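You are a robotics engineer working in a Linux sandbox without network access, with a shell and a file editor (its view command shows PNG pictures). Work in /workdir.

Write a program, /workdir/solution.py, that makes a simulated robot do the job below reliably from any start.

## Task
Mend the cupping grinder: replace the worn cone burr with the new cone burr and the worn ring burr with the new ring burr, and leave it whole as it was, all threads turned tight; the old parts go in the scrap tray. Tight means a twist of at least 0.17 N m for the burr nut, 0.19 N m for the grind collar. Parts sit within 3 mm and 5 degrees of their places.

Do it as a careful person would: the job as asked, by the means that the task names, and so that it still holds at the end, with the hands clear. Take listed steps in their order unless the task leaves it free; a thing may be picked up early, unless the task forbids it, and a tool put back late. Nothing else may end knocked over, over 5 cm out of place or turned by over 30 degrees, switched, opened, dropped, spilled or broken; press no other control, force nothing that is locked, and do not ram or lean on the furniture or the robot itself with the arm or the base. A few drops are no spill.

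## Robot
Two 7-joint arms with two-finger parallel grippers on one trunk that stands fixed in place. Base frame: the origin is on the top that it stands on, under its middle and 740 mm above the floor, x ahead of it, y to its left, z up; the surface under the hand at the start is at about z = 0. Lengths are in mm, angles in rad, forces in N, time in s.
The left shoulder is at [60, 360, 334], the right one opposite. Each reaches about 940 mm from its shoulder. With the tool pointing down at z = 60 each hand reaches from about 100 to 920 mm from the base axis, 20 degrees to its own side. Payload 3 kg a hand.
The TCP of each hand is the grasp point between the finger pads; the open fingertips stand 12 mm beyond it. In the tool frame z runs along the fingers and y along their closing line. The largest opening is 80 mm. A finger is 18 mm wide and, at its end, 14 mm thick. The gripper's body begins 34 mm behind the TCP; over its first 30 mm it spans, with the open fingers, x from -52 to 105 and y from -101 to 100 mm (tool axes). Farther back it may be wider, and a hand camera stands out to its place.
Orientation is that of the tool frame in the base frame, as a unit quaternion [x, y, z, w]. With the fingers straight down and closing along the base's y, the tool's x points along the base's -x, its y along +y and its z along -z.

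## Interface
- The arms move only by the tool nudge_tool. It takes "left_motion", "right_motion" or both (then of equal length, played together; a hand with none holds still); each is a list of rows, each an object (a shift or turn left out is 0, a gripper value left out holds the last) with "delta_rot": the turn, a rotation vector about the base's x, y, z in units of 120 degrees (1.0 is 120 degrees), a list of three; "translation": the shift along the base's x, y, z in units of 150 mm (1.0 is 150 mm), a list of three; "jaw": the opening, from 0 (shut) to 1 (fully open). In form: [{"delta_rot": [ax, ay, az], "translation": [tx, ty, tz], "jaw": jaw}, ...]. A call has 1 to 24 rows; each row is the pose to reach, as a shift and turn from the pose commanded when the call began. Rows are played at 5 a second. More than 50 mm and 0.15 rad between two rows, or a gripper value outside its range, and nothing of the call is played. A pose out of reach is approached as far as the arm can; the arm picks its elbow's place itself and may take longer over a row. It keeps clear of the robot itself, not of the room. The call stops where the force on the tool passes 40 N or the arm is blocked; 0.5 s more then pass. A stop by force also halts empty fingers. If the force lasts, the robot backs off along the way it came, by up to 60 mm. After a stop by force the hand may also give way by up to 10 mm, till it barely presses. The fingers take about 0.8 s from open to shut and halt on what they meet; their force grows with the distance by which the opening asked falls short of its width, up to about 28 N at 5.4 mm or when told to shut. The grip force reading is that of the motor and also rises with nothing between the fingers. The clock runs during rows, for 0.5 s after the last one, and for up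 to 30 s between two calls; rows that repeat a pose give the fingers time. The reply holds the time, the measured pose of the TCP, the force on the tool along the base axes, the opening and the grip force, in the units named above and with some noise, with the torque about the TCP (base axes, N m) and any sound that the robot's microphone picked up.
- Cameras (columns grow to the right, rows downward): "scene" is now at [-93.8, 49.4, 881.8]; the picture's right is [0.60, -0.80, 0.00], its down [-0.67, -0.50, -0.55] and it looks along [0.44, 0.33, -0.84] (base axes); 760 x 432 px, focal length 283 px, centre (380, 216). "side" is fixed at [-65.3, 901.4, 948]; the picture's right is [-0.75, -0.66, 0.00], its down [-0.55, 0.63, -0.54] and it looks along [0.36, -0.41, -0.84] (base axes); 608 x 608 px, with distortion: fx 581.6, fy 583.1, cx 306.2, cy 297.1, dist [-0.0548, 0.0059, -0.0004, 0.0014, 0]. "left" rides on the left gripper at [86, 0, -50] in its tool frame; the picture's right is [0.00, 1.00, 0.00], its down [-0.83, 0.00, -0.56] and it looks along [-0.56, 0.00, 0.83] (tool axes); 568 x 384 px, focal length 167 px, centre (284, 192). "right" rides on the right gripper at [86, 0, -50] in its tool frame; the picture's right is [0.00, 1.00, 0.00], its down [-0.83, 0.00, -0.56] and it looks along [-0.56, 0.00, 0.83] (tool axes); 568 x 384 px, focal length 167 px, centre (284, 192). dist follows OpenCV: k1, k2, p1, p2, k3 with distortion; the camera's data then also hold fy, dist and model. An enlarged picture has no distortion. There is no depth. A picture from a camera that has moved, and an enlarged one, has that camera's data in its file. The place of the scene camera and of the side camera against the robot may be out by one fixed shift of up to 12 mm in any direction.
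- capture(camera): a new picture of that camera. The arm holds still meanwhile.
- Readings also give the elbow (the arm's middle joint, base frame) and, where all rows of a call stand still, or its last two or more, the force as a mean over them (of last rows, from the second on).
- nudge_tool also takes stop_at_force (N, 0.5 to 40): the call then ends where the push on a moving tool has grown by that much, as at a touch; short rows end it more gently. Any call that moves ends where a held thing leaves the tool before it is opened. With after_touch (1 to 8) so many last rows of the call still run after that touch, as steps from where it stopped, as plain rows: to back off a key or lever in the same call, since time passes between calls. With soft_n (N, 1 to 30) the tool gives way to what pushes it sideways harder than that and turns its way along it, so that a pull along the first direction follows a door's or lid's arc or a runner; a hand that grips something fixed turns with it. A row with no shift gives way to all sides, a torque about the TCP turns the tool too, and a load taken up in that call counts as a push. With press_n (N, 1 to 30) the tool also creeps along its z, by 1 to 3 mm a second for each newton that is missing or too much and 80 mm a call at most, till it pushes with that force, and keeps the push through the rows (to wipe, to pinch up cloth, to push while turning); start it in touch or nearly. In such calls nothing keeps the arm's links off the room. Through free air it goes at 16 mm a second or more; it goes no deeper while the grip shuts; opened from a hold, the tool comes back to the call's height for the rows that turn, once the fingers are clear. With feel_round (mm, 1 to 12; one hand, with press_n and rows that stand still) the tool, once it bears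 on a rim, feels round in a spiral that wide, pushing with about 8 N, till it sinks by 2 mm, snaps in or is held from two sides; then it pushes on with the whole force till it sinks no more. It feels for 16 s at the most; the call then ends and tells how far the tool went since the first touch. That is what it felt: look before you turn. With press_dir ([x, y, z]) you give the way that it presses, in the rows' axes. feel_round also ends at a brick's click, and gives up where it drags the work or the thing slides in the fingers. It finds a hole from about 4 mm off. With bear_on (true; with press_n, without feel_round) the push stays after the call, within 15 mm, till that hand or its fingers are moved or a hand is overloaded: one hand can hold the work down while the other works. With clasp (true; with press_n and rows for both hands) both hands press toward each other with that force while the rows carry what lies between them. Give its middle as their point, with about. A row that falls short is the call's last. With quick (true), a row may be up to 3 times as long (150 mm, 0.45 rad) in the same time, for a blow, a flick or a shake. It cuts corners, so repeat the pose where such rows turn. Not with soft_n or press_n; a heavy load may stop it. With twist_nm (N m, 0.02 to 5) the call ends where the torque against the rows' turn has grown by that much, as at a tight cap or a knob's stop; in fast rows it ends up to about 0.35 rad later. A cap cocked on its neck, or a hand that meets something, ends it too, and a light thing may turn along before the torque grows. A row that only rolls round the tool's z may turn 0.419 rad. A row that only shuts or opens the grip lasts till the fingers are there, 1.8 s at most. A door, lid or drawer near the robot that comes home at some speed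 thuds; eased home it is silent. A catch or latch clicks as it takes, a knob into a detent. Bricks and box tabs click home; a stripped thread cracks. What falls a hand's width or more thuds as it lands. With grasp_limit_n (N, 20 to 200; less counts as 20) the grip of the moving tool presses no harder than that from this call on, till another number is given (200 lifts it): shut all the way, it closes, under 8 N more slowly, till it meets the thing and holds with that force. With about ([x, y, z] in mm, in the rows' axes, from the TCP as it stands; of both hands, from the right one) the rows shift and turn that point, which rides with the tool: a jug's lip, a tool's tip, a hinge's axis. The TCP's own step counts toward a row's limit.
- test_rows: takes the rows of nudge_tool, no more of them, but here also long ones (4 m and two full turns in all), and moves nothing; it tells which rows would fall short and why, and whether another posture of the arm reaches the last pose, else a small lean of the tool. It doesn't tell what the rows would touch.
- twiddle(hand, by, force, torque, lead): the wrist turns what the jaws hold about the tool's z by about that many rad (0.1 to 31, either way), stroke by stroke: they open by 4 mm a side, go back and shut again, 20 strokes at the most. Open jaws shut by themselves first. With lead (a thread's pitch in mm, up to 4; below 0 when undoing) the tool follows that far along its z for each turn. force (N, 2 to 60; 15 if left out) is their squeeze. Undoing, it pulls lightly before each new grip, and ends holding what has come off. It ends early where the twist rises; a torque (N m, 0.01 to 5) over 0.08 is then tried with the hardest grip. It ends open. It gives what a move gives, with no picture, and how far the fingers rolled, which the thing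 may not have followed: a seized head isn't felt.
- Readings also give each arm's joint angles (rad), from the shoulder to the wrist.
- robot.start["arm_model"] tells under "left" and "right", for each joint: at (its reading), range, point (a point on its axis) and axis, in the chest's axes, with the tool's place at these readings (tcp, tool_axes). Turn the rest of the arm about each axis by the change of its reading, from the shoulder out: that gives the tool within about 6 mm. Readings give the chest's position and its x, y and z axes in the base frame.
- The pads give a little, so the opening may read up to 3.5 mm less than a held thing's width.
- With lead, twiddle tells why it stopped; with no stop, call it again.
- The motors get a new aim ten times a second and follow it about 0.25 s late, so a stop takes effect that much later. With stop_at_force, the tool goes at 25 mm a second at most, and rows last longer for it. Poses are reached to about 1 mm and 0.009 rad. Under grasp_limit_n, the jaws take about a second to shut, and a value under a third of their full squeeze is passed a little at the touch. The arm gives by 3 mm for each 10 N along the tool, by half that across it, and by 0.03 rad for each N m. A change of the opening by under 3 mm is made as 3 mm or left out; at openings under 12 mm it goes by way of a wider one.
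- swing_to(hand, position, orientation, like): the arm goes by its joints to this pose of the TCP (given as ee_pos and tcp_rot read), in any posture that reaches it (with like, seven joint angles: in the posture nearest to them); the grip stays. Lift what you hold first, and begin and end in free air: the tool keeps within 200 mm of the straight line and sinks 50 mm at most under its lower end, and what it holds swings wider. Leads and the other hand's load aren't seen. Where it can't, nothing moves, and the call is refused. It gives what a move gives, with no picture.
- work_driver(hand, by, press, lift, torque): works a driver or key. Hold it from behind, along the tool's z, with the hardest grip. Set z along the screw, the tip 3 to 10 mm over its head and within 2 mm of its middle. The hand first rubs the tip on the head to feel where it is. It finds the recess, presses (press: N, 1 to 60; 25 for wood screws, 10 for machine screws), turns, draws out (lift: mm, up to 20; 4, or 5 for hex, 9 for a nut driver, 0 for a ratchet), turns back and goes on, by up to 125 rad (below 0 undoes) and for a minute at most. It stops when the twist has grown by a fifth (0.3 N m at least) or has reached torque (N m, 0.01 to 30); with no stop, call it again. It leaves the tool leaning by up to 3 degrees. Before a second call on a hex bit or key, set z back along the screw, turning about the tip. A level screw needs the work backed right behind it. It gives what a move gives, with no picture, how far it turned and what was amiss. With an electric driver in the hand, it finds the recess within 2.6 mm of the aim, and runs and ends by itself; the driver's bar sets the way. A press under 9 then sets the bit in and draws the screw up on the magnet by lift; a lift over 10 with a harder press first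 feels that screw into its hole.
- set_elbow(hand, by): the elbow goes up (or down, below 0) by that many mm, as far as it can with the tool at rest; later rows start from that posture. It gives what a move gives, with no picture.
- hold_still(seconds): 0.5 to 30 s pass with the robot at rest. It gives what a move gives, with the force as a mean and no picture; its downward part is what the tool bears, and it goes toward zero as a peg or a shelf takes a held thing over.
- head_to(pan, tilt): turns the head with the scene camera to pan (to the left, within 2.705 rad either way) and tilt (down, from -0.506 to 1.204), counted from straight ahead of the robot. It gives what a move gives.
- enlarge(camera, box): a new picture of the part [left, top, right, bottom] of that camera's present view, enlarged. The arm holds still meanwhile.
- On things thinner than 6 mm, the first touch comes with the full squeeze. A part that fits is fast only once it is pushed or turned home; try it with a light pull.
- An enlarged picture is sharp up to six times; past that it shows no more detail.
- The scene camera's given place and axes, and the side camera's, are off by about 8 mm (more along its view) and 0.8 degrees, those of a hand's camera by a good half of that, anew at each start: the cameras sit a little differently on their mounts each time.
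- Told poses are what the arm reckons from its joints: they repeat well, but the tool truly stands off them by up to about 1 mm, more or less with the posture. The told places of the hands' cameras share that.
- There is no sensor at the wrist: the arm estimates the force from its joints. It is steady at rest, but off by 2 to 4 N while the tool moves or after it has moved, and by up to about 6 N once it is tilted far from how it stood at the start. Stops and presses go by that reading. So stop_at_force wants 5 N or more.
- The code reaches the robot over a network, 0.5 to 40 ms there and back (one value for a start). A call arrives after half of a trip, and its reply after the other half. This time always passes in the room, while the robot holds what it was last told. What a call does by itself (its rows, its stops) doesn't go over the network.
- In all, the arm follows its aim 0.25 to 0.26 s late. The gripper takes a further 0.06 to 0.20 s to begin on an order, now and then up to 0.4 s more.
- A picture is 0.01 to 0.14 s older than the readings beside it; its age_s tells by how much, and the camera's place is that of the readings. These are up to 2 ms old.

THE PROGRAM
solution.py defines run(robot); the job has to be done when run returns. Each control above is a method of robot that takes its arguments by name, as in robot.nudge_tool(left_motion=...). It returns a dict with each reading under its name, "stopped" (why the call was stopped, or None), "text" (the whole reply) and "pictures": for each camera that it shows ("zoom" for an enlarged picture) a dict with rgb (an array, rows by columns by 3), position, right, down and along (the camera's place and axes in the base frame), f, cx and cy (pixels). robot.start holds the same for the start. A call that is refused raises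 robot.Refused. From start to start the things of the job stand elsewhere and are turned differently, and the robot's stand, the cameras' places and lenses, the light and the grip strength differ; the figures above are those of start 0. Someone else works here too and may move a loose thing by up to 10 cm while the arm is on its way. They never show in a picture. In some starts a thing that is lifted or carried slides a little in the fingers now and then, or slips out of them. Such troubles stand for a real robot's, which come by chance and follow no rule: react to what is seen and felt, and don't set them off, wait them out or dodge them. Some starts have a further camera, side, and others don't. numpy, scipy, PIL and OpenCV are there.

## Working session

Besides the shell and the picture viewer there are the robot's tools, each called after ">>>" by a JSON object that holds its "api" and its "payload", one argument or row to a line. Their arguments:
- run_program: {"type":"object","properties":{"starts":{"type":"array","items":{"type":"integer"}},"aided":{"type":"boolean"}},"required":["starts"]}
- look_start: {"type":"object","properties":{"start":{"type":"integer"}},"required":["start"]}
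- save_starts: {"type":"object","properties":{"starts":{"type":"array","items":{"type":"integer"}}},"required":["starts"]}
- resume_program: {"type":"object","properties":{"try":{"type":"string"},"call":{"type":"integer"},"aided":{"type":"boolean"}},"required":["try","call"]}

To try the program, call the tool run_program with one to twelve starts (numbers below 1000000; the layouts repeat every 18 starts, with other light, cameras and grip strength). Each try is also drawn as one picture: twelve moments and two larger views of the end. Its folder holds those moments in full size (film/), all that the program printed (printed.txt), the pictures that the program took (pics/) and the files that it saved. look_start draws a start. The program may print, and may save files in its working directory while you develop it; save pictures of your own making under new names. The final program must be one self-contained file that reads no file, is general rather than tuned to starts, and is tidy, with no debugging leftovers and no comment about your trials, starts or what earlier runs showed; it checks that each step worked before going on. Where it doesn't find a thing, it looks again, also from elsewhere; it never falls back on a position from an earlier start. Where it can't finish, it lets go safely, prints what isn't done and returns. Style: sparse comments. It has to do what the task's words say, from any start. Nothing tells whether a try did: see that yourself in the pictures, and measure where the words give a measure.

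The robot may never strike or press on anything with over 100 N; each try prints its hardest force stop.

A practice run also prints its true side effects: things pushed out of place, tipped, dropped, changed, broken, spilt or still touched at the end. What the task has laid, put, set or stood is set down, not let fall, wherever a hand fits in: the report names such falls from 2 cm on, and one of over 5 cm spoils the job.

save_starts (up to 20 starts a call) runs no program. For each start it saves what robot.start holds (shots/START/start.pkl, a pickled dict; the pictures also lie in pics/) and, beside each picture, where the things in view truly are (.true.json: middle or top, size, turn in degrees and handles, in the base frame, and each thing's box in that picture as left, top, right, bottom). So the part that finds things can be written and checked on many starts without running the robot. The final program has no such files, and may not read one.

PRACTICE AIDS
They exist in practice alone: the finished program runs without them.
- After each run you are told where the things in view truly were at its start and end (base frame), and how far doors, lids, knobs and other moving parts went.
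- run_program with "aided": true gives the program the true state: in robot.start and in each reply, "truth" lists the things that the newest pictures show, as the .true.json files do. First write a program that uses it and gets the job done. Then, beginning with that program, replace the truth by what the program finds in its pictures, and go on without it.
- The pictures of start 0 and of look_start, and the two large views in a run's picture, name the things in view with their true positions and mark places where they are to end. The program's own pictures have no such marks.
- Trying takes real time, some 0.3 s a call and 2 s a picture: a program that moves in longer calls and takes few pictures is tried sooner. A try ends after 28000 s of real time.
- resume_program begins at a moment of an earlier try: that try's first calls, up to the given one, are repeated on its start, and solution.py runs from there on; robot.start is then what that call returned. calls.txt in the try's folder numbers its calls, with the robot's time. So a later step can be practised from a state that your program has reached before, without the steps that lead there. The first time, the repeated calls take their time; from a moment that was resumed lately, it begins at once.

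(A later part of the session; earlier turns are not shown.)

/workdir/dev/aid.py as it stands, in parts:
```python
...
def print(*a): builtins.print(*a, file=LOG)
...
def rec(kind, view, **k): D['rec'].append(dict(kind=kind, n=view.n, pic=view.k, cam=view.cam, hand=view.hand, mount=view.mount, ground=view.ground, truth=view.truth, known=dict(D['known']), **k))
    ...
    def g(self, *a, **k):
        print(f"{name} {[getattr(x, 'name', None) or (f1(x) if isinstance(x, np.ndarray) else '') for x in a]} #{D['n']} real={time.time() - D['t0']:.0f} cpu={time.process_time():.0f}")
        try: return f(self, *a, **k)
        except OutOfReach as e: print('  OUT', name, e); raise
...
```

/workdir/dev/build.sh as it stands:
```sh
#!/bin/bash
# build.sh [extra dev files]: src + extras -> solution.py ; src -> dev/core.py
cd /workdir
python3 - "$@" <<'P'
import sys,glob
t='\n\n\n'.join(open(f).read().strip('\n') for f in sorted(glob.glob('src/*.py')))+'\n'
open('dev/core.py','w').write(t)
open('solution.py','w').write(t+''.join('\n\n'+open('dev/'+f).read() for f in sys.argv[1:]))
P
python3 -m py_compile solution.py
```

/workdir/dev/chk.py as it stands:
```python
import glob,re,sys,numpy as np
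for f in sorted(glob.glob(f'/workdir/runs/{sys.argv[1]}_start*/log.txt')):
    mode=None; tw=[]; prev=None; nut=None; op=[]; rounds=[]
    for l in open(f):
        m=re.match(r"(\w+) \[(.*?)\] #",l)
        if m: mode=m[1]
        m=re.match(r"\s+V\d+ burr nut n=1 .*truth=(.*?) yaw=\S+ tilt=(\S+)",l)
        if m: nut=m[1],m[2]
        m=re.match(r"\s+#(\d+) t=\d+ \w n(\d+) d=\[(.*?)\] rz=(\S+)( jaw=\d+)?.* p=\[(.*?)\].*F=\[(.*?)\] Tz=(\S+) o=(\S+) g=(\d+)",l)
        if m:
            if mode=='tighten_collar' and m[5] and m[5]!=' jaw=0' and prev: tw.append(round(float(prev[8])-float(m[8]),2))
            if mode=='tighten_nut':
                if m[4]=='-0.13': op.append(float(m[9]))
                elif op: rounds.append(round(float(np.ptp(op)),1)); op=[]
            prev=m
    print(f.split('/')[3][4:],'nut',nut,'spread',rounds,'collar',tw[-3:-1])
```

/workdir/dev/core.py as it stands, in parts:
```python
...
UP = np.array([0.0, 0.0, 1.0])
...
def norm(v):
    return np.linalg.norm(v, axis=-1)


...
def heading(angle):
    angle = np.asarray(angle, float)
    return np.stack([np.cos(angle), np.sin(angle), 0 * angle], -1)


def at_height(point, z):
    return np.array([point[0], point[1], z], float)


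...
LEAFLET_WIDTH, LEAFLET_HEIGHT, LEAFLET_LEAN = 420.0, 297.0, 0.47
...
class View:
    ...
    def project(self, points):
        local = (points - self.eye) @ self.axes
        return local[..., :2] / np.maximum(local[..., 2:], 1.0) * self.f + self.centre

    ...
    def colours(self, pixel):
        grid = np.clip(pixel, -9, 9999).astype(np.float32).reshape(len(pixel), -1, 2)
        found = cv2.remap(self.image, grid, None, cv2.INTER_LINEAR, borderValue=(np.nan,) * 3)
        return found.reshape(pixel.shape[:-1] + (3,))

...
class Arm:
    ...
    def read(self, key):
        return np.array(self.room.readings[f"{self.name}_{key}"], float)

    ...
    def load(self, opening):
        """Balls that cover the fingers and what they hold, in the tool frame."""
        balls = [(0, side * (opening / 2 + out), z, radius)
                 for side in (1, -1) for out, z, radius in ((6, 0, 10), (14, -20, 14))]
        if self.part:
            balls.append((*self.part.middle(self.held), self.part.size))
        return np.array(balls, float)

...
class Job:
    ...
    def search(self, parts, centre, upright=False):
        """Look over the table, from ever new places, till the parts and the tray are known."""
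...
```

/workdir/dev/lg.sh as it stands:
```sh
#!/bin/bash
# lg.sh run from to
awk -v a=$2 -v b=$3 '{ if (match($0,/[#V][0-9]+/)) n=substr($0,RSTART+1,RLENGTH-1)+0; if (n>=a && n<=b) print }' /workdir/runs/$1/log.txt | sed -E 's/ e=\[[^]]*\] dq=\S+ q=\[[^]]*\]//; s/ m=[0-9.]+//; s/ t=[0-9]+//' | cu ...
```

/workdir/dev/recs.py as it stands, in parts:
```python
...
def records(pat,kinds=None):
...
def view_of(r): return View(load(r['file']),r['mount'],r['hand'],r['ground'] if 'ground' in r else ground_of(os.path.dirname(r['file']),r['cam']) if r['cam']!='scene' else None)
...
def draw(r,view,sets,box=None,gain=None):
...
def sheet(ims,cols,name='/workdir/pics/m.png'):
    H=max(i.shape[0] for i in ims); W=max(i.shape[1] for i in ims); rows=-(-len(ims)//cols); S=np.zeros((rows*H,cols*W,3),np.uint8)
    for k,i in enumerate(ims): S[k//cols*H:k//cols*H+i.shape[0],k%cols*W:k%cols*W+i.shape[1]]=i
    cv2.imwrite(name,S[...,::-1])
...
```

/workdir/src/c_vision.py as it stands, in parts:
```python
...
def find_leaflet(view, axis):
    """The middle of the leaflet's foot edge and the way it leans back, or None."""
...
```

```bash
cd /workdir/dev; cat > t12.py <<'E'
from recs import *
last=None
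for r in records(sys.argv[1]):
    t=next((t for t in r['truth'] if t['name']=='grinder leaflet'),None)
    if t and (last is None or norm(np.array(t['centre'])-last[1])>1.5): print(r['run'],'prev seen',last and last[0],'n',r['n'],t['centre'],t['yaw'])
    if t: last=(r['n'],np.array(t['centre']))
E
python3 t12.py 044_start500025; grep -E "leaflet|leant" ../runs/044_start500025/log.txt | cut -c1-200; cd ..; dev/lg.sh 044_start500025 38 131 | grep -vE "^  V|jaw=" | sed -E 's/ Tz=\S+//; s/ o=.*//' | cut -c1-120 | head -70
```

```text
044_start500025 prev seen None n 10 [484.0, 136.0, 133.0] -85.0
044_start500025 prev seen 64 n 69 [499.0, 131.0, 133.0] -80.0
  V37 leaflet ('[492.8 133.8 0.0]', -82) [484.0 136.0 133.0] yaw=-85 tilt=0
confirm ['new ring burr', ''] #42 real=108 cpu=11
  #43 r swing p=[223.9 192.9 359.4] yaw=0.07 tilt=0.01 F=[-0.4 -0.8 0.4]
confirm ['new cone burr', ''] #46 real=116 cpu=13
  #47 r swing p=[143.4 -0.8 359.7] yaw=1.69 tilt=0.00 F=[-0.4 0.5 0.2]
  #54 r swing p=[299.2 92.2 359.9] yaw=-2.89 tilt=0.01 F=[-2.2 -1.1 -0.7]
take ['new cone burr', ''] #55 real=129 cpu=13
  #56 r swing p=[234.5 54.8 400.1] yaw=2.45 tilt=0.00 F=[2.2 0.6 -0.7]
  #57 r swing p=[165.5 181.1 53.0] yaw=0.52 tilt=1.00 F=[-1.0 2.1 1.3]
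  #60 r n1 d=[-20.5 -11.2 -15.0] rz=0.00 p=[145.5 169.6 38.3] yaw=0.52 tilt=1.00 F=[-1.2 2.4 0.1]
  #61 r n6 d=[-16.0 -9.3 -11.9] rz=0.00 stop_=7 p=[128.9 160.2 26.2] yaw=0.52 tilt=1.00 F=[-1.1 4.0 1.2]
  #63 r n5 d=[0.0 0.0 50.0] rz=0.00 p=[129.4 160.0 76.3] yaw=0.52 tilt=1.00 F=[-2.2 2.0 -1.5]
lay_aside ['right', '', ''] #64 real=156 cpu=17
  #64 REFUSED r [129.4 160.0 76.3]->[128.5 160.7 196.8] q=[1.18 0.79 0.05 1.67 0.55 1.55 0.44]->[1.20 0.57 0.02 1.70 0.5
  #65 r swing p=[129.4 163.1 136.8] yaw=0.52 tilt=1.01 F=[-2.5 2.6 -1.3]
  #66 r swing p=[128.1 160.9 196.5] yaw=0.52 tilt=1.01 F=[-1.2 2.0 -0.4]
  #67 r swing p=[203.5 -51.7 399.9] yaw=0.02 tilt=0.00 F=[-1.2 1.2 -0.4]
  #68 r swing p=[429.7 -170.2 52.6] yaw=-1.05 tilt=1.00 F=[2.3 -2.0 4.6]
set_down ['right', '[406.5 -130.2 0.0]'] #69 real=199 cpu=26
  #70 r n2 d=[-20.6 35.7 -2.1] rz=0.00 p=[409.1 -134.4 51.4] yaw=-1.04 tilt=0.99 F=[2.6 -1.5 1.0]
  #71 r n6 d=[0.0 0.0 -21.0] rz=0.00 stop_=7 p=[409.5 -134.1 29.7] yaw=-1.04 tilt=0.99 F=[2.4 -0.5 2.1]
  #72 r n6 d=[0.0 0.0 -12.0] rz=0.00 stop_=7 p=[409.8 -134.3 26.6] yaw=-1.05 tilt=1.00 F=[3.4 -1.7 3.7]
  #74 r n4 d=[21.0 -36.3 27.1] rz=0.00 p=[429.9 -171.4 53.4] yaw=-1.05 tilt=1.00 F=[0.8 -1.5 1.3]
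TWIN tilt 0.007882571922265035
take ['new cone burr', ''] #75 real=211 cpu=26
  #76 r swing p=[430.2 -169.9 53.1] yaw=-1.05 tilt=1.00 F=[1.9 -0.5 2.1]
  #79 r n1 d=[-11.8 20.2 -15.1] rz=0.00 p=[419.0 -149.9 38.2] yaw=-1.05 tilt=1.00 F=[3.4 -3.9 3.1]
  #80 r n6 d=[-9.3 16.0 -11.9] rz=0.00 stop_=7 p=[409.1 -133.9 26.0] yaw=-1.05 tilt=1.00 F=[2.3 -3.1 3.2]
  #82 r n5 d=[0.0 0.0 50.0] rz=0.00 p=[409.2 -134.1 76.1] yaw=-1.05 tilt=1.00 F=[2.6 -1.9 1.1]
lay_aside ['right', '', ''] #83 real=230 cpu=29
  #84 r swing p=[418.5 -375.2 52.5] yaw=-1.31 tilt=1.00 F=[2.4 -0.3 1.5]
set_down ['right', '[406.5 -330.2 0.0]'] #85 real=266 cpu=39
  #86 r n2 d=[-10.8 40.2 -2.1] rz=0.00 p=[407.8 -334.5 51.0] yaw=-1.31 tilt=1.00 F=[1.7 -4.2 2.2]
  #87 r n6 d=[0.0 0.0 -21.0] rz=0.00 stop_=7 p=[407.6 -334.9 30.1] yaw=-1.31 tilt=1.00 F=[3.1 -2.5 4.2]
  #88 r n6 d=[0.0 0.0 -12.0] rz=0.00 stop_=7 p=[407.3 -334.7 26.2] yaw=-1.31 tilt=1.00 F=[2.1 -2.7 2.5]
  #90 r n4 d=[11.0 -40.6 27.1] rz=0.00 p=[418.4 -375.5 53.7] yaw=-1.31 tilt=1.00 F=[2.8 -0.9 2.0]
TWIN tilt 0.009036149051485361
take ['new cone burr', ''] #91 real=282 cpu=39
  #92 r swing p=[418.4 -375.3 53.5] yaw=-1.31 tilt=1.00 F=[3.0 -0.8 1.8]
  #95 r n1 d=[-6.0 22.6 -15.1] rz=-0.00 p=[412.6 -352.9 38.3] yaw=-1.31 tilt=1.00 F=[3.5 -3.3 2.1]
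  #96 r n6 d=[-4.8 17.9 -11.9] rz=0.00 stop_=7 p=[407.5 -334.9 26.1] yaw=-1.31 tilt=1.00 F=[3.0 -2.4 2.8]
  #98 r n5 d=[0.0 0.0 50.0] rz=0.00 p=[407.4 -334.8 76.5] yaw=-1.30 tilt=1.00 F=[1.8 -1.8 0.0]
lay_aside ['right', '', ''] #99 real=304 cpu=42
  #100 r swing p=[429.8 -290.5 52.4] yaw=-1.05 tilt=1.00 F=[0.9 -2.3 1.8]
set_down ['right', '[406.5 -250.2 0.0]'] #101 real=337 cpu=52
  #102 r n2 d=[-21.1 36.6 -2.3] rz=0.00 p=[408.4 -253.6 50.5] yaw=-1.05 tilt=1.00 F=[2.6 -4.3 0.6]
  #103 r n6 d=[0.0 0.0 -21.0] rz=0.00 stop_=7 p=[409.1 -254.1 29.4] yaw=-1.05 tilt=1.00 F=[1.4 -1.1 3.3]
  #104 r n6 d=[0.0 0.0 -12.0] rz=0.00 stop_=7 p=[408.6 -254.1 26.1] yaw=-1.05 tilt=1.00 F=[0.9 -1.0 3.9]
  #106 r n4 d=[20.9 -36.6 27.0] rz=0.00 p=[430.3 -290.6 53.2] yaw=-1.05 tilt=1.00 F=[1.7 -0.7 1.3]
TWIN tilt 0.010809456126289889
take ['new cone burr', ''] #107 real=350 cpu=52
  #108 r swing p=[429.9 -290.6 53.0] yaw=-1.05 tilt=1.00 F=[1.5 -1.6 1.5]
  #111 r n1 d=[-11.8 20.5 -15.1] rz=-0.00 p=[418.4 -270.6 37.7] yaw=-1.05 tilt=1.00 F=[3.3 -2.8 2.9]
  #112 r n6 d=[-9.3 16.0 -11.9] rz=0.00 stop_=7 p=[409.0 -253.9 25.8] yaw=-1.05 tilt=1.00 F=[3.2 -2.8 2.0]
  #114 r n5 d=[0.0 0.0 50.0] rz=0.00 p=[408.3 -253.4 76.0] yaw=-1.05 tilt=1.00 F=[2.8 -1.9 1.5]
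lay_aside ['right', '', ''] #115 real=372 cpu=55
  #116 r swing p=[429.5 -170.6 52.1] yaw=-1.05 tilt=1.00 F=[0.7 -3.6 2.7]
set_down ['right', '[406.5 -130.2 0.0]'] #117 real=406 cpu=65
  #118 r n2 d=[-20.9 36.3 -1.8] rz=0.00 p=[409.0 -134.1 50.0] yaw=-1.05 tilt=1.00 F=[2.9 -3.2 1.3]
  #119 r n6 d=[0.0 0.0 -21.0] rz=0.00 stop_=7 p=[408.9 -134.1 28.9] yaw=-1.05 tilt=1.00 F=[1.2 -1.6 3.7]
  #120 r n6 d=[0.0 0.0 -12.0] rz=0.00 stop_=7 p=[409.0 -134.0 25.9] yaw=-1.05 tilt=1.00 F=[1.8 -1.7 4.3]
  #122 r n4 d=[21.0 -36.6 26.9] rz=0.00 p=[429.5 -170.7 52.5] yaw=-1.05 tilt=1.00 F=[2.3 -0.5 1.7]
TWIN tilt 0.0077827997117749384
take ['new cone burr', ''] #123 real=423 cpu=65
  #124 r swing p=[430.9 -169.3 53.3] yaw=-1.05 tilt=1.00 F=[1.3 -2.4 2.5]
  #127 r n1 d=[-11.9 20.4 -15.1] rz=0.00 p=[418.7 -149.8 37.7] yaw=-1.05 tilt=1.00 F=[2.1 -2.0 2.9]
  #128 r n6 d=[-9.3 16.0 -11.9] rz=0.00 stop_=7 p=[409.2 -133.7 26.0] yaw=-1.05 tilt=1.00 F=[1.4 -1.9 3.4]
  #130 r n5 d=[0.0 0.0 50.0] rz=0.00 p=[409.0 -134.0 61.9] yaw=-1.05 tilt=1.00 F=[2.7 -2.1 0.3]
  TROUBLE something slipped from the right hand
TRACE main:1820 > g:1760 > take:1417 > move:732 > play:727 > act:715
```

```bash
cd /workdir/dev; cat > t12.py <<'E'
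from recs import *
import re
for d in sorted(glob.glob('/workdir/runs/0[34]*/rec.pkl')):
    R=pickle.load(open(d,'rb')); L=[(r['n'],t) for r in R if 'truth' in r for t in r['truth'] if t['name']=='grinder leaflet']
    for (n0,a),(n1,b) in zip(L,L[1:]):
        if norm(np.array(a['centre'])-b['centre'])>1.5: print(d.split('/')[3],n0,n1,a['centre'],a['yaw'],b['centre'],b['yaw'])
E=[]
for f in sorted(glob.glob('/workdir/runs/0[34]*/log.txt')):
    m=re.search(r"leaflet \('\[(\S+) (\S+) \S+', (\S+)\) \[(\S+) (\S+) \S+ yaw=(\S+)",open(f).read())
    if m:
        x,y,a,X,Y,A=map(float,m.groups()); E.append((x-X,y-Y,a-A,abs(x-X)+210*np.radians(abs(a-A))))
E=np.array(E); print(len(E),E.mean(0),E.std(0),np.percentile(abs(E),[50,90,100],axis=0))
E
python3 t12.py
```

```text
035_start181 61 64 [522.0, 153.0, 133.0] -100.0 [523.0, 155.0, 133.0] -100.0
039_start400034 393 399 [496.0, -48.0, 133.0] -94.0 [498.0, -48.0, 133.0] -94.0
044_start500025 64 69 [484.0, 136.0, 133.0] -85.0 [499.0, 131.0, 133.0] -80.0
131 [ 9.62 -0.2  -0.05 19.22] [3.13 3.25 2.8  5.66] [[ 9.6   2.5   3.   20.  ]
 [13.    5.3   4.   25.1 ]
 [22.5  10.1   4.   29.46]]
```

```bash
cd /workdir/dev; cat > t12.py <<'E'
from recs import *
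import re
E=[]
for f in sorted(glob.glob('/workdir/runs/0[34]*/log.txt')):
    t=open(f).read()
    m=re.search(r"leaflet \('\[(\S+) (\S+) \S+', (\S+)\) \[(\S+) (\S+) \S+ yaw=(\S+)",t); g=re.search(r"MOUNT .* at=\[(\S+) (\S+)",t)
    if m:
        x,y,a,X,Y,A=map(float,m.groups()); E.append((x-X,y-Y,a-A,A+90,Y-float(g[2]),X-float(g[1])))
E=np.array(E); print(np.unique(E[:,2:].round()[:,[2,1,3,0]],axis=0)[::3].T)
X=np.column_stack([E[:,3:],np.ones(len(E))])
for k in range(3):
    c=np.linalg.lstsq(X,E[:,k],rcond=None)[0]; print(c.round(3),(E[:,k]-X@c).std())
ims=[]
for r in records('044_start5000[23][54]',['leaflet']):
    v=view_of(r); front,back=find_leaflet(v,r['axis']); side=np.cross(UP,back); up=back*np.sin(LEAFLET_LEAN)+UP*np.cos(LEAFLET_LEAN)
    s=np.linspace(0,1,30)[:,None]; W,H=LEAFLET_WIDTH,LEAFLET_HEIGHT
    pts=np.concatenate([front+(s-.5)*W*side+k*H*up for k in (0,1)]+[front+k*W/2*side+s*H*up for k in (1,-1)])
    ims.append(draw(r,v,[(pts,(255,0,0))],None,0.9))
sheet(ims,2)
E
python3 t12.py
```

```text
[[-124. -123. -120. -119.  -99.  -97.  -95.  -94.  -92.  -92.  -87.  -86.  -79.  -72.  -72.  -71.  -66.  -11.  -10.   -9.   25.   29.   30.   31.   37.   38.   52.   53.   68.   69.   85.   85.
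    86.   87.  103.  104.]
 [   9.    9.   -4.   -4.   -4.   -4.   -9.   -9.   -3.   -3.   -7.   -7.   -2.  -16.  -16.  -16.    5.    3.    3.    3.   -7.   -8.   -8.   -8.   -7.   -7.   11.   11.    3.    3.   -5.    5.
     5.    5.  -10.  -10.]
 [ 201.  202.  231.  230.  190.  190.  206.  206.  227.  229.  210.  210.  244.  227.  229.  229.  224.  189.  188.  189.  230.  259.  260.  259.  266.  267.  223.  224.  242.  242.  225.  179.
   177.  178.  215.  216.]
 [  -4.   -3.   -3.   -2.   -3.   -2.   -3.   -4.   -3.   -3.   -3.   -3.   -3.   -2.   -1.   -2.   -4.   -1.    0.    0.    4.    4.    2.    1.    2.    1.    0.    2.    2.    3.    3.    3.
     3.    3.    3.    4.]]
[-0.05  0.01  0.04  0.54] 2.839976882611416
[ 0.05 -0.03 -0.01  2.23] 2.056315371940599
[-0.    0.03  0.01 -2.83] 0.9984526471491569
```

View /workdir/pics/m.png

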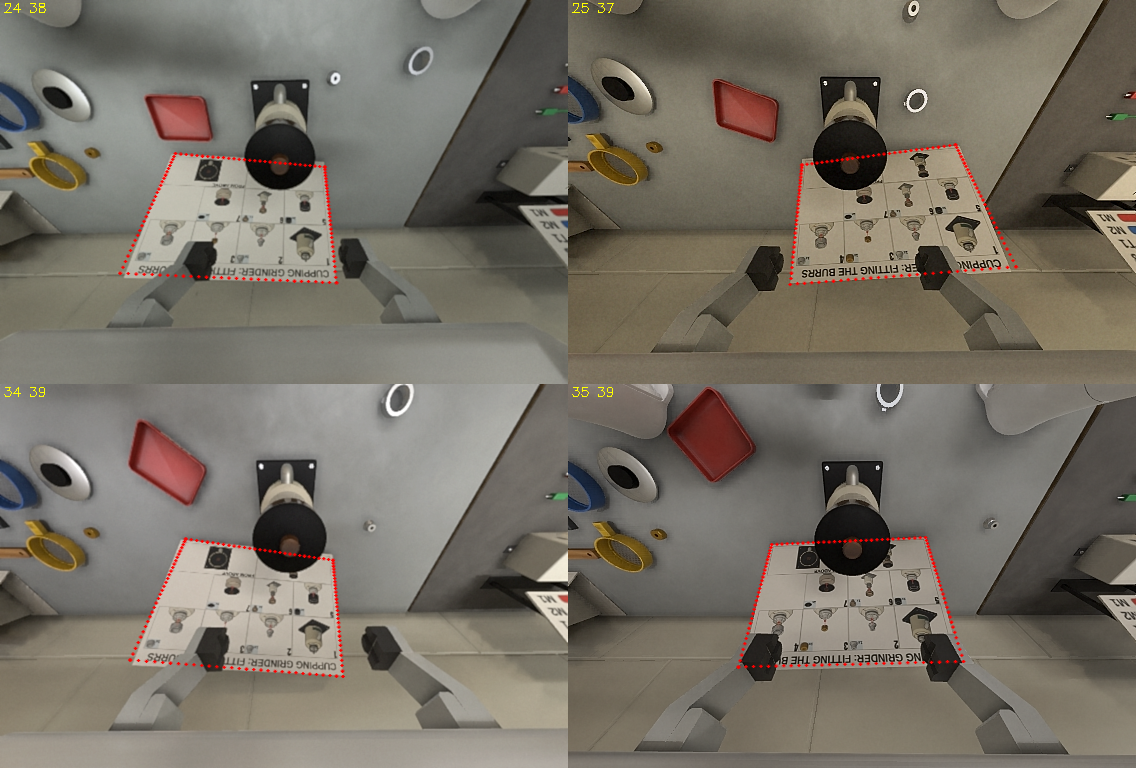

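```bash
cd /workdir/dev; cat > t12.py <<'E'
from recs import *
import core
from scipy.optimize import minimize
V=[]
for r in list(records('04[034]*',['leaflet'])):
    t=r['known']['grinder leaflet']; V.append((r,view_of(r),np.array(t['centre'],float),heading(np.radians(t['yaw']+90))))
print(len(V),t)
s=np.linspace(0.03,.97,40)[:,None]
def merit(x,gap):
    W,H,lean,off,z0=x; m=[]
    for r,v,c,back in V:
        side=np.cross(UP,back); up=back*np.sin(lean)+UP*np.cos(lean); front=at_height(c,z0)-off*back
        pts=np.concatenate([front+(s-.5)*W*side+k*H*up for k in (0,1)]+[front+k*W/2*side+s*H*up for k in (1,-1)]); inw=np.repeat([up,-up,-side,side],40,0)
        a,b=(v.colours(v.project(pts+g*inw)).sum(-1) for g in (gap,-gap))
        m.append(np.clip(np.nan_to_num(np.log((a+30)/(b+30))),-0.1,0.25).mean())
    return np.mean(m)
x=np.array([420,297,0.47,87,0.])
for gap in (10,6,3):
    sc=np.array([10,10,.03,8,0.01]); o=minimize(lambda y:-merit(x+y*sc,gap),np.zeros(5),method='Nelder-Mead',options=dict(initial_simplex=np.vstack([np.zeros(5),np.eye(5)]),maxfev=400)); x=x+o.x*sc; print(gap,x.round(3).tolist(),o.fun)
E
OMP_NUM_THREADS=1 python3 t12.py
```

```text
36 {'name': 'grinder leaflet', 'centre': [444.0, 40.0, 133.0], 'size': [420.0, 193.0, 265.0], 'yaw': -87.0, 'tilt': 0, 'foot_top_z': [0.0, 265.0]}
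10 [432.19, 310.636, 0.52, 95.101, -0.015] -0.1893940567970276
6 [426.921, 306.878, 0.52, 94.568, -0.004] -0.19044262170791626
3 [425.394, 305.208, 0.521, 94.947, 0.002] -0.1758604496717453
```

```bash
cd /workdir; sed -i 's/^LEAFLET_WIDTH, LEAFLET_HEIGHT, LEAFLET_LEAN = .*/LEAFLET_WIDTH, LEAFLET_HEIGHT, LEAFLET_LEAN = 422.0, 306.0, 0.52/' src/b_parts.py; dev/build.sh aid.py; cd dev; cat > t12.py <<'E'
from recs import *
E=[]
for r in records('0[34]*',['leaflet']):
    t=r['known'].get('grinder leaflet'); o=find_leaflet(view_of(r),r['axis'])
    if not o: print('none',r['run']); continue
    E.append([*(o[0]+96.5*o[1]-t['centre'])[:2],np.degrees(np.arctan2(o[1][1],o[1][0]))-90-t['yaw']])
E=np.array(E); print(len(E),E.mean(0),E.std(0),abs(E).max(0))
E
OMP_NUM_THREADS=1 python3 t12.py
```

```text
131 [ 0.53  0.07 -0.03] [1.42 1.76 0.69] [7.72 4.47 2.3 ]
```

>>> {"api": "run_program", "payload": {
  "starts": [500001,500009,500016,500024,500025,500026,500028,500036,500037,500038,500039,500040],
  "aided": true
}}

```text
start 500001: the program ran to its end; ended at 785 s after 516 calls; force stops 1, the hardest at 40 N; side effects: none; picture: runs/045_start500001/film.png
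truly, at the start (base frame, mm): new cone burr middle [238.0, 259.0, 11.0], turned 115.0 degrees; new ring burr middle [215.0, 436.0, 11.0], turned 36.0 degrees; bean hopper middle [356.0, 100.0, 196.0], turned -90.0 degrees; hopper lid middle [356.0, 100.0, 245.0], turned -90.0 degrees; grind collar middle [356.0, 100.0, 144.0], turned -90.0 degrees; scrap tray top [288.0, -199.0, 4.0], turned -98.0 degrees; grinder leaflet middle [587.0, -20.0, 133.0], turned -94.0 degrees
truly, at the end (base frame, mm): new cone burr middle [356.0, 100.0, 140.0], turned 99.0 degrees; new ring burr middle [357.0, 100.0, 140.0], turned 90.0 degrees; bean hopper middle [356.0, 99.0, 196.0], turned -85.0 degrees; hopper lid middle [356.0, 100.0, 245.0], turned -117.0 degrees; grind collar middle [356.0, 100.0, 144.0], turned 73.0 degrees; worn cone burr middle [292.0, -169.0, 15.0], turned -45.0 degrees; worn ring burr middle [283.0, -221.0, 15.0], turned 26.0 degrees; scrap tray top [288.0, -199.0, 4.0], turned -98.0 degrees
FINISHED 513 calls, real 1587 #465 stopped in row 2 (right hand): the force on the tool passed its limit at 40 N (the reading; #483 stopped in row 2 (right hand): it sank and bears again, or is held from two sides; the com

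start 500009: the program ran to its end; ended at 822 s after 538 calls; force stops 0; side effects: none; picture: runs/045_start500009/film.png
truly, at the start (base frame, mm): new cone burr middle [280.0, 305.0, 11.0], turned -77.0 degrees; new ring burr middle [167.0, 455.0, 11.0], turned -27.0 degrees; bean hopper middle [356.0, 100.0, 196.0], turned -90.0 degrees; hopper lid middle [356.0, 100.0, 245.0], turned -90.0 degrees; grind collar middle [356.0, 100.0, 144.0], turned -90.0 degrees; scrap tray top [392.0, -239.0, 4.0], turned -64.0 degrees; grinder leaflet middle [598.0, 169.0, 133.0], turned -87.0 degrees
truly, at the end (base frame, mm): new cone burr middle [356.0, 100.0, 140.0], turned -93.0 degrees; new ring burr middle [357.0, 100.0, 140.0], turned 91.0 degrees; bean hopper middle [357.0, 100.0, 196.0], turned -47.0 degrees; hopper lid middle [356.0, 99.0, 245.0], turned 135.0 degrees; grind collar middle [356.0, 100.0, 144.0], turned 33.0 degrees; worn cone burr middle [406.0, -266.0, 15.0], turned -180.0 degrees; worn ring burr middle [388.0, -218.0, 15.0], turned -165.0 degrees; scrap tray top [392.0, -239.0, 4.0], turned -64.0 degrees
FINISHED 538 calls, real 1550 #222 something slipped from the left hand; #222 recover burr nut

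start 500016: the program ran to its end; ended at 770 s after 517 calls; force stops 0; side effects: none; picture: runs/045_start500016/film.png
truly, at the start (base frame, mm): new cone burr middle [414.0, 215.0, 11.0], turned -90.0 degrees; new ring burr middle [186.0, 196.0, 11.0], turned -91.0 degrees; bean hopper middle [356.0, 0.0, 196.0], turned -90.0 degrees; hopper lid middle [356.0, 0.0, 245.0], turned -90.0 degrees; grind collar middle [356.0, 0.0, 144.0], turned -90.0 degrees; scrap tray top [284.0, -248.0, 4.0], turned -128.0 degrees; grinder leaflet middle [567.0, -87.0, 133.0], turned -97.0 degrees
truly, at the end (base frame, mm): new cone burr middle [356.0, 0.0, 140.0], turned -91.0 degrees; new ring burr middle [356.0, 0.0, 140.0], turned -90.0 degrees; bean hopper middle [356.0, 0.0, 196.0], turned -105.0 degrees; hopper lid middle [356.0, 0.0, 245.0], turned 60.0 degrees; grind collar middle [356.0, 0.0, 144.0], turned 2.0 degrees; worn cone burr middle [262.0, -274.0, 15.0], turned -76.0 degrees; worn ring burr middle [300.0, -238.0, 15.0], turned 45.0 degrees; scrap tray top [284.0, -248.0, 4.0], turned -128.0 degrees
FINISHED 515 calls, real 1425 #430 stopped in row 2 (right hand): it sank and bears again, or is held from two sides; the com

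start 500024: the program ran to its end; ended at 777 s after 527 calls; force stops 0; side effects: none; picture: runs/045_start500024/film.png
truly, at the start (base frame, mm): new cone burr middle [221.0, 166.0, 11.0], turned 61.0 degrees; new ring burr middle [195.0, 332.0, 11.0], turned 26.0 degrees; bean hopper middle [306.0, 50.0, 196.0], turned -90.0 degrees; hopper lid middle [306.0, 50.0, 245.0], turned -90.0 degrees; grind collar middle [306.0, 50.0, 144.0], turned -90.0 degrees; scrap tray top [295.0, -187.0, 4.0], turned -93.0 degrees; grinder leaflet middle [496.0, -48.0, 133.0], turned -94.0 degrees
truly, at the end (base frame, mm): new cone burr middle [306.0, 50.0, 140.0], turned -75.0 degrees; new ring burr middle [307.0, 50.0, 140.0], turned -90.0 degrees; bean hopper middle [306.0, 50.0, 196.0], turned -71.0 degrees; hopper lid middle [307.0, 50.0, 245.0], turned -122.0 degrees; grind collar middle [306.0, 50.0, 144.0], turned 166.0 degrees; worn cone burr middle [298.0, -157.0, 15.0], turned -75.0 degrees; worn ring burr middle [295.0, -210.0, 15.0], turned 115.0 degrees; scrap tray top [295.0, -187.0, 4.0], turned -93.0 degrees
FINISHED 518 calls, real 1506 #219 something slipped from the right hand; #219 recover burr nut

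start 500025: the program ran to its end; ended at 746 s after 505 calls; force stops 1, the hardest at 40 N; side effects: none; picture: runs/045_start500025/film.png
truly, at the start (base frame, mm): new cone burr middle [124.0, 158.0, 11.0], turned -179.0 degrees; new ring burr middle [264.0, 195.0, 11.0], turned -73.0 degrees; bean hopper middle [306.0, 50.0, 196.0], turned -90.0 degrees; hopper lid middle [306.0, 50.0, 245.0], turned -90.0 degrees; grind collar middle [306.0, 50.0, 144.0], turned -90.0 degrees; scrap tray top [292.0, -187.0, 4.0], turned -109.0 degrees; grinder leaflet middle [484.0, 136.0, 133.0], turned -85.0 degrees
truly, at the end (base frame, mm): new cone burr middle [306.0, 50.0, 140.0], turned 31.0 degrees; new ring burr middle [306.0, 50.0, 140.0], turned 91.0 degrees; bean hopper middle [307.0, 50.0, 196.0], turned -91.0 degrees; hopper lid middle [306.0, 50.0, 245.0], turned -99.0 degrees; grind collar middle [306.0, 50.0, 144.0], turned -5.0 degrees; worn cone burr middle [304.0, -160.0, 15.0], turned -150.0 degrees; worn ring burr middle [276.0, -203.0, 15.0], turned 90.0 degrees; scrap tray top [292.0, -187.0, 4.0], turned -109.0 degrees
FINISHED 498 calls, real 1499 #442 stopped in row 2 (right hand): the force on the tool passed its limit at 40 N (the reading; #471 something slipped from the right hand; #471 recover hopper lid

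start 500026: the program ran to its end; ended at 716 s after 486 calls; force stops 0; side effects: none; picture: runs/045_start500026/film.png
truly, at the start (base frame, mm): new cone burr middle [454.0, 126.0, 11.0], turned -130.0 degrees; new ring burr middle [311.0, 246.0, 11.0], turned 123.0 degrees; bean hopper middle [356.0, 100.0, 196.0], turned -90.0 degrees; hopper lid middle [356.0, 100.0, 245.0], turned -90.0 degrees; grind collar middle [356.0, 100.0, 144.0], turned -90.0 degrees; scrap tray top [342.0, -199.0, 4.0], turned -114.0 degrees; grinder leaflet middle [622.0, 138.0, 133.0], turned -97.0 degrees
truly, at the end (base frame, mm): new cone burr middle [356.0, 100.0, 140.0], turned -145.0 degrees; new ring burr middle [356.0, 100.0, 140.0], turned 89.0 degrees; bean hopper middle [357.0, 100.0, 196.0], turned -43.0 degrees; hopper lid middle [357.0, 100.0, 245.0], turned 135.0 degrees; grind collar middle [356.0, 100.0, 144.0], turned 16.0 degrees; worn cone burr middle [331.0, -228.0, 15.0], turned 135.0 degrees; worn ring burr middle [354.0, -179.0, 15.0], turned -105.0 degrees; scrap tray top [342.0, -199.0, 4.0], turned -114.0 degrees
FINISHED 486 calls, real 1357

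start 500028: the program ran to its end; ended at 754 s after 498 calls; force stops 0; side effects: none; picture: runs/045_start500028/film.png
truly, at the start (base frame, mm): new cone burr middle [250.0, 151.0, 11.0], turned -173.0 degrees; new ring burr middle [405.0, 105.0, 11.0], turned -103.0 degrees; bean hopper middle [356.0, 0.0, 196.0], turned -90.0 degrees; hopper lid middle [356.0, 0.0, 245.0], turned -90.0 degrees; grind collar middle [356.0, 0.0, 144.0], turned -90.0 degrees; scrap tray top [219.0, -202.0, 4.0], turned -69.0 degrees; grinder leaflet middle [586.0, 26.0, 133.0], turned -97.0 degrees
truly, at the end (base frame, mm): new cone burr middle [356.0, 0.0, 140.0], turned 6.0 degrees; new ring burr middle [356.0, 0.0, 140.0], turned -91.0 degrees; bean hopper middle [356.0, 0.0, 196.0], turned -117.0 degrees; hopper lid middle [357.0, -1.0, 245.0], turned -105.0 degrees; grind collar middle [356.0, 0.0, 144.0], turned 33.0 degrees; worn cone burr middle [230.0, -231.0, 15.0], turned 180.0 degrees; worn ring burr middle [207.0, -183.0, 15.0], turned -75.0 degrees; scrap tray top [219.0, -202.0, 4.0], turned -69.0 degrees
FINISHED 496 calls, real 1423 #370 something slipped from the left hand; #370 recover new ring burr; #414 stopped in row 2 (right hand): it sank and bears again, or is held from two sides; the com

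start 500036: the program ran to its end; ended at 720 s after 477 calls; force stops 1, the hardest at 40 N; side effects: none; picture: runs/045_start500036/film.png
truly, at the start (base frame, mm): new cone burr middle [319.0, 269.0, 11.0], turned -146.0 degrees; new ring burr middle [256.0, 200.0, 11.0], turned 100.0 degrees; bean hopper middle [356.0, 50.0, 196.0], turned -90.0 degrees; hopper lid middle [356.0, 50.0, 245.0], turned -90.0 degrees; grind collar middle [356.0, 50.0, 144.0], turned -90.0 degrees; scrap tray top [356.0, -227.0, 4.0], turned -53.0 degrees; grinder leaflet middle [584.0, -42.0, 133.0], turned -93.0 degrees
truly, at the end (base frame, mm): new cone burr middle [356.0, 50.0, 140.0], turned 107.0 degrees; new ring burr middle [357.0, 50.0, 140.0], turned -90.0 degrees; bean hopper middle [357.0, 50.0, 196.0], turned 92.0 degrees; hopper lid middle [356.0, 50.0, 245.0], turned 135.0 degrees; grind collar middle [356.0, 50.0, 144.0], turned 51.0 degrees; worn cone burr middle [376.0, -251.0, 15.0], turned -180.0 degrees; worn ring burr middle [344.0, -215.0, 15.0], turned -120.0 degrees; scrap tray top [356.0, -227.0, 4.0], turned -53.0 degrees
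FINISHED 472 calls, real 1348 #428 stopped in row 2 (left hand): the force on the tool passed its limit at 40 N (the readings

start 500037: the program ran to its end; ended at 755 s after 512 calls; force stops 0; side effects: none; picture: runs/045_start500037/film.png
truly, at the start (base frame, mm): new cone burr middle [238.0, 259.0, 11.0], turned 115.0 degrees; new ring burr middle [215.0, 436.0, 11.0], turned 36.0 degrees; bean hopper middle [356.0, 100.0, 196.0], turned -90.0 degrees; hopper lid middle [356.0, 100.0, 245.0], turned -90.0 degrees; grind collar middle [356.0, 100.0, 144.0], turned -90.0 degrees; scrap tray top [288.0, -199.0, 4.0], turned -98.0 degrees; grinder leaflet middle [587.0, -20.0, 133.0], turned -94.0 degrees
truly, at the end (base frame, mm): new cone burr middle [356.0, 100.0, 140.0], turned 40.0 degrees; new ring burr middle [356.0, 100.0, 140.0], turned 89.0 degrees; bean hopper middle [356.0, 99.0, 196.0], turned -88.0 degrees; hopper lid middle [356.0, 100.0, 245.0], turned 165.0 degrees; grind collar middle [356.0, 100.0, 144.0], turned -12.0 degrees; worn cone burr middle [293.0, -170.0, 15.0], turned 135.0 degrees; worn ring burr middle [283.0, -220.0, 15.0], turned 150.0 degrees; scrap tray top [288.0, -199.0, 4.0], turned -98.0 degrees
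FINISHED 510 calls, real 1425

start 500038: the program ran to its end; ended at 869 s after 554 calls; force stops 0; side effects: none; picture: runs/045_start500038/film.png
truly, at the start (base frame, mm): new cone burr middle [49.0, 661.0, 11.0], turned -1.0 degrees; new ring burr middle [374.0, 550.0, 11.0], turned -20.0 degrees; bean hopper middle [306.0, 350.0, 196.0], turned -90.0 degrees; hopper lid middle [306.0, 350.0, 245.0], turned -90.0 degrees; grind collar middle [306.0, 350.0, 144.0], turned -90.0 degrees; scrap tray top [249.0, 144.0, 4.0], turned -101.0 degrees; grinder leaflet middle [512.0, 256.0, 133.0], turned -99.0 degrees
truly, at the end (base frame, mm): new cone burr middle [306.0, 351.0, 140.0], turned 104.0 degrees; new ring burr middle [305.0, 350.0, 140.0], turned 89.0 degrees; bean hopper middle [306.0, 350.0, 196.0], turned -90.0 degrees; hopper lid middle [306.0, 350.0, 245.0], turned 180.0 degrees; grind collar middle [306.0, 350.0, 144.0], turned -37.0 degrees; worn cone burr middle [243.0, 115.0, 15.0], turned 30.0 degrees; worn ring burr middle [244.0, 166.0, 15.0], turned -120.0 degrees; scrap tray top [249.0, 144.0, 4.0], turned -101.0 degrees
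FINISHED 553 calls, real 1542

start 500039: the program ran to its end; ended at 765 s after 519 calls; force stops 0; side effects: none; picture: runs/045_start500039/film.png
truly, at the start (base frame, mm): new cone burr middle [96.0, 157.0, 11.0], turned 14.0 degrees; new ring burr middle [251.0, 315.0, 11.0], turned -56.0 degrees; bean hopper middle [306.0, 150.0, 196.0], turned -90.0 degrees; hopper lid middle [306.0, 150.0, 245.0], turned -90.0 degrees; grind collar middle [306.0, 150.0, 144.0], turned -90.0 degrees; scrap tray top [247.0, -153.0, 4.0], turned -111.0 degrees; grinder leaflet middle [534.0, 79.0, 133.0], turned -106.0 degrees
truly, at the end (base frame, mm): new cone burr middle [306.0, 150.0, 140.0], turned -91.0 degrees; new ring burr middle [306.0, 150.0, 140.0], turned -90.0 degrees; bean hopper middle [306.0, 150.0, 196.0], turned -44.0 degrees; hopper lid middle [306.0, 150.0, 245.0], turned -168.0 degrees; grind collar middle [306.0, 150.0, 144.0], turned 6.0 degrees; worn cone burr middle [257.0, -126.0, 15.0], turned -105.0 degrees; worn ring burr middle [233.0, -171.0, 15.0], turned 30.0 degrees; scrap tray top [247.0, -153.0, 4.0], turned -111.0 degrees
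FINISHED 514 calls, real 1550 #147 something slipped from the right hand; #147 recover worn ring burr

start 500040: the program ran to its end; ended at 841 s after 551 calls; force stops 0; side effects: none; picture: runs/045_start500040/film.png
truly, at the start (base frame, mm): new cone burr middle [181.0, 697.0, 11.0], turned -49.0 degrees; new ring burr middle [368.0, 563.0, 11.0], turned 19.0 degrees; bean hopper middle [356.0, 400.0, 196.0], turned -90.0 degrees; hopper lid middle [356.0, 400.0, 245.0], turned -90.0 degrees; grind collar middle [356.0, 400.0, 144.0], turned -90.0 degrees; scrap tray top [320.0, 207.0, 4.0], turned -73.0 degrees; grinder leaflet middle [616.0, 430.0, 133.0], turned -98.0 degrees
truly, at the end (base frame, mm): new cone burr middle [356.0, 400.0, 140.0], turned -155.0 degrees; new ring burr middle [356.0, 400.0, 140.0], turned -90.0 degrees; bean hopper middle [356.0, 401.0, 196.0], turned 180.0 degrees; hopper lid middle [356.0, 401.0, 245.0], turned -90.0 degrees; grind collar middle [356.0, 400.0, 144.0], turned 179.0 degrees; worn cone burr middle [329.0, 178.0, 15.0], turned -45.0 degrees; worn ring burr middle [304.0, 222.0, 15.0], turned 90.0 degrees; scrap tray top [320.0, 207.0, 4.0], turned -73.0 degrees
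FINISHED 547 calls, real 1540 #432 stopped in row 2 (left hand): it sank and bears again, or is held from two sides; the comm
```

```bash
cd /workdir; python3 dev/chk.py 045 | cut -c1-200 | tail -14; for a in "500016 424 432" "500028 408 415" "500040 426 433" "500001 476 485"; do set -- $a; echo == $1; dev/lg.sh 045_start$1 $2 $3 260 | sed -E 's/ Tz=\S+//; s/STOP stopped in row//; s/the commanded.*//' | cut -c1-175; done
```

```text
start500001 nut ('[356.0 100.0 158.0]', '0') spread [0.0, 0.5, 0.5, 0.5] collar [0.31, 0.07]
start500009 nut ('[356.0 100.0 158.0]', '0') spread [0.0, 0.4, 0.4, 0.4] collar [0.36, 0.45]
start500016 nut ('[356.0 0.0 158.0]', '0') spread [0.0, 0.0, 0.4, 0.4, 0.4, 0.4] collar [0.43, 1.3]
start500024 nut ('[306.0 50.0 158.0]', '0') spread [0.0, 0.4, 0.2, 0.2] collar [0.92, 0.46]
start500025 nut ('[306.0 50.0 158.0]', '0') spread [0.0, 0.3, 0.5, 0.5] collar [0.27, 0.11]
start500026 nut ('[356.0 100.0 158.0]', '0') spread [0.0, 0.3, 0.7, 0.7] collar [0.38, 0.72]
start500028 nut ('[356.0 0.0 158.0]', '0') spread [0.0, 0.3, 0.4, 0.3] collar [0.29, 0.89]
start500036 nut ('[356.0 50.0 158.0]', '0') spread [0.0, 0.3, 0.3, 0.2] collar [0.33, 0.07]
start500037 nut ('[356.0 100.0 158.0]', '0') spread [0.0, 0.3, 0.3, 0.3] collar [0.29, 1.04]
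start500038 nut ('[306.0 350.0 158.0]', '0') spread [0.0, 0.5, 0.8, 0.5] collar [0.49, 0.44]
start500039 nut ('[306.0 150.0 158.0]', '0') spread [0.3, 0.6, 0.6, 0.6] collar [0.32, 0.59]
start500040 nut ('[356.0 400.0 158.0]', '0') spread [0.0, 0.4, 0.4, 0.5] collar [0.89, 0.81]
== 500016
  #424 r swing p=[276.9 138.5 204.1] yaw=1.05 tilt=0.00 F=[1.3 1.2 -0.3] o=58.8 g=42  
  #425 r swing p=[356.0 -1.6 222.1] yaw=0.52 tilt=0.01 F=[1.4 2.2 -0.5] o=58.8 g=42  
  V426 held grind collar s=0.69 moved=[0.5 0.2 -0.0] tilt=0.3 (was 0.3) err=[1.8 0.2 -0.3] [357.0 -1.0 210.0] yaw=151 tilt=0 lug=60
  #427 r n10 d=[0.0 0.0 0.0] rz=3.70 p=[355.7 -1.5 222.4] yaw=-2.06 tilt=0.00 F=[0.8 1.6 -0.9] o=58.8 g=42  
  #428 r n1 d=[-0.4 -0.2 -20.0] rz=0.00 p=[355.9 -1.2 202.9] yaw=-2.06 tilt=0.00 F=[1.1 -1.2 -0.1] o=58.8 g=42  
  #429 r n24 d=[0.0 0.0 -50.0] rz=0.00 stop_=7 p=[355.5 -1.3 171.6] yaw=-2.06 tilt=0.00 F=[0.8 1.6 2.0] o=58.8 g=42 TOUCH 
  #430 r n2 d=[0.0 0.0 0.0] rz=0.00 press=8 feel_=3 p=[356.0 -0.6 162.3] yaw=-2.06 tilt=0.00 F=[1.3 1.2 1.2] o=58.8 g=42  2 (right hand): it sank and bears again, or is held f
screw_on ['right', 'grind collar', '[355.5 -1.0 123.0]'] #430 real=1226 cpu=69
  #431 r n13 d=[-0.7 0.2 -1.6] rz=-5.12 p=[355.6 -0.7 160.6] yaw=-0.88 tilt=0.00 F=[1.6 2.4 2.0] o=58.4 g=42  
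  #432 r n2 d=[0.0 0.0 0.0] rz=0.00 jaw=72 p=[355.6 -0.7 160.6] yaw=-0.89 tilt=0.00 F=[1.1 2.3 1.5] o=71.6 g=0  
== 500028
  #408 r swing p=[355.8 -1.2 342.1] yaw=0.79 tilt=0.01 F=[-1.1 0.4 -0.9] o=58.6 g=34  
  #409 r swing p=[356.3 -1.4 221.7] yaw=0.78 tilt=0.01 F=[0.3 0.7 -0.2] o=58.6 g=34  
  V410 held grind collar s=0.68 moved=[0.0 -0.9 0.5] tilt=0.1 (was 0.2) err=[1.6 -1.5 -0.6] [357.0 0.0 209.0] yaw=-163 tilt=0 lug=-45
  #411 r n9 d=[0.0 0.0 0.0] rz=3.44 p=[356.3 -1.9 221.9] yaw=-2.07 tilt=0.01 F=[-0.6 -0.7 -1.3] o=58.6 g=34  
  #412 r n1 d=[0.3 -0.3 -19.5] rz=0.00 p=[356.4 -1.7 203.2] yaw=-2.06 tilt=0.01 F=[-0.2 -1.1 0.0] o=58.6 g=34  
  #413 r n24 d=[0.0 0.0 -50.0] rz=0.00 stop_=7 p=[356.1 -1.6 171.7] yaw=-2.06 tilt=0.01 F=[-1.7 -1.1 -0.2] o=58.6 g=34 TOUCH 
  #414 r n2 d=[0.0 0.0 0.0] rz=0.00 press=8 feel_=3 p=[356.5 0.2 162.1] yaw=-2.06 tilt=0.01 F=[-1.2 0.0 2.1] o=58.6 g=34  2 (right hand): it sank and bears again, or is held f
screw_on ['right', 'grind collar', '[356.4 -1.3 123.0]'] #414 real=1222 cpu=72
  #415 r n13 d=[-1.4 -0.8 -1.6] rz=-5.11 p=[355.8 -0.2 160.4] yaw=-0.89 tilt=0.01 F=[2.3 3.3 -0.9] o=58.4 g=34  
== 500040
  V426 held grind collar s=0.68 moved=[0.1 -0.9 -0.5] tilt=0.3 (was 0.0) err=[-0.1 -0.3 -0.9] [357.0 42.0 70.0] yaw=66 tilt=0 lug=90
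insert ['left', ''] #426 real=1210 cpu=66
  #427 l swing p=[355.9 400.8 222.8] yaw=-1.31 tilt=0.01 F=[0.0 -0.1 -0.1] o=58.7 g=35  
  V428 held grind collar s=0.72 moved=[1.4 -0.0 -0.2] tilt=0.4 (was 0.2) err=[1.5 -0.2 -0.8] [356.0 401.0 210.0] yaw=-174 tilt=0 lug=-150
  #429 l n7 d=[0.0 0.0 0.0] rz=2.86 p=[356.1 400.4 222.5] yaw=1.54 tilt=0.00 F=[-1.8 0.2 -0.5] o=58.7 g=35  
  #430 l n1 d=[-0.5 1.9 -20.2] rz=0.00 p=[355.8 402.0 202.7] yaw=1.55 tilt=0.01 F=[-1.9 1.3 0.6] o=58.7 g=35  
  #431 l n24 d=[0.0 0.0 -50.0] rz=0.00 stop_=7 p=[355.6 402.6 172.0] yaw=1.55 tilt=0.01 F=[-1.0 0.1 2.8] o=58.7 g=35 TOUCH 
  #432 l n2 d=[0.0 0.0 0.0] rz=0.00 press=8 feel_=3 p=[355.6 401.6 163.4] yaw=1.54 tilt=0.01 F=[-0.1 0.7 2.7] o=58.7 g=36  2 (left hand): it sank and bears again, or is held f
screw_on ['left', 'grind collar', '[355.9 400.9 123.0]'] #432 real=1245 cpu=68
  #433 l n12 d=[-0.4 -1.0 -1.5] rz=-4.72 p=[355.6 400.1 161.7] yaw=3.09 tilt=0.01 F=[0.8 -0.8 2.1] o=58.7 g=35  
== 500001
  #476 r n5 d=[0.0 0.0 50.0] rz=0.00 p=[414.5 258.2 127.2] yaw=1.05 tilt=0.00 F=[0.5 -0.6 -0.9] o=3.1 g=45  
  V477 held bean hopper s=0.65 moved=[-0.9 -0.6 0.6] tilt=0.1 (was 0.1) err=[-0.7 -0.6 0.6] [377.0 280.0 92.0] yaw=-91 tilt=0 lug=90
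insert ['right', ''] #477 real=1452 cpu=69
  #478 r swing p=[414.4 258.2 247.0] yaw=1.05 tilt=0.00 F=[-1.1 0.7 -0.9] o=3.1 g=45  
  #479 r swing p=[393.4 77.3 268.0] yaw=1.05 tilt=0.01 F=[-1.0 0.2 -0.9] o=3.1 g=45  
  V480 held bean hopper s=0.65 moved=[0.2 -1.5 -0.3] tilt=0.1 (was 0.1) err=[-0.0 -0.3 0.2] [357.0 99.0 233.0] yaw=-91 tilt=0 lug=90
  #481 r n1 d=[0.0 0.1 -20.5] rz=0.00 p=[393.8 77.7 247.6] yaw=1.05 tilt=0.01 F=[-0.1 -0.2 0.1] o=2.8 g=45  
  #482 r n10 d=[0.0 0.0 -19.0] rz=0.00 stop_=7 p=[394.1 77.6 241.0] yaw=1.05 tilt=0.01 F=[0.4 -0.7 1.6] o=2.8 g=45 TOUCH 
  #483 r n2 d=[0.0 0.0 0.0] rz=0.00 press=8 feel_=3 p=[395.1 77.7 230.8] yaw=1.03 tilt=0.05 F=[1.5 0.3 0.2] o=3.1 g=45  2 (right hand): it sank and bears again, or is held fro
  #484 r n2 d=[0.0 0.0 0.0] rz=0.00 jaw=21 p=[395.0 77.7 230.7] yaw=1.03 tilt=0.05 F=[1.5 0.5 -0.4] o=21.0 g=0  
  #485 r n4 d=[1.0 -2.0 49.9] rz=0.00 p=[396.0 75.2 281.4] yaw=1.03 tilt=0.05 F=[-0.1 0.3 -0.3] o=21.0 g=0  
```

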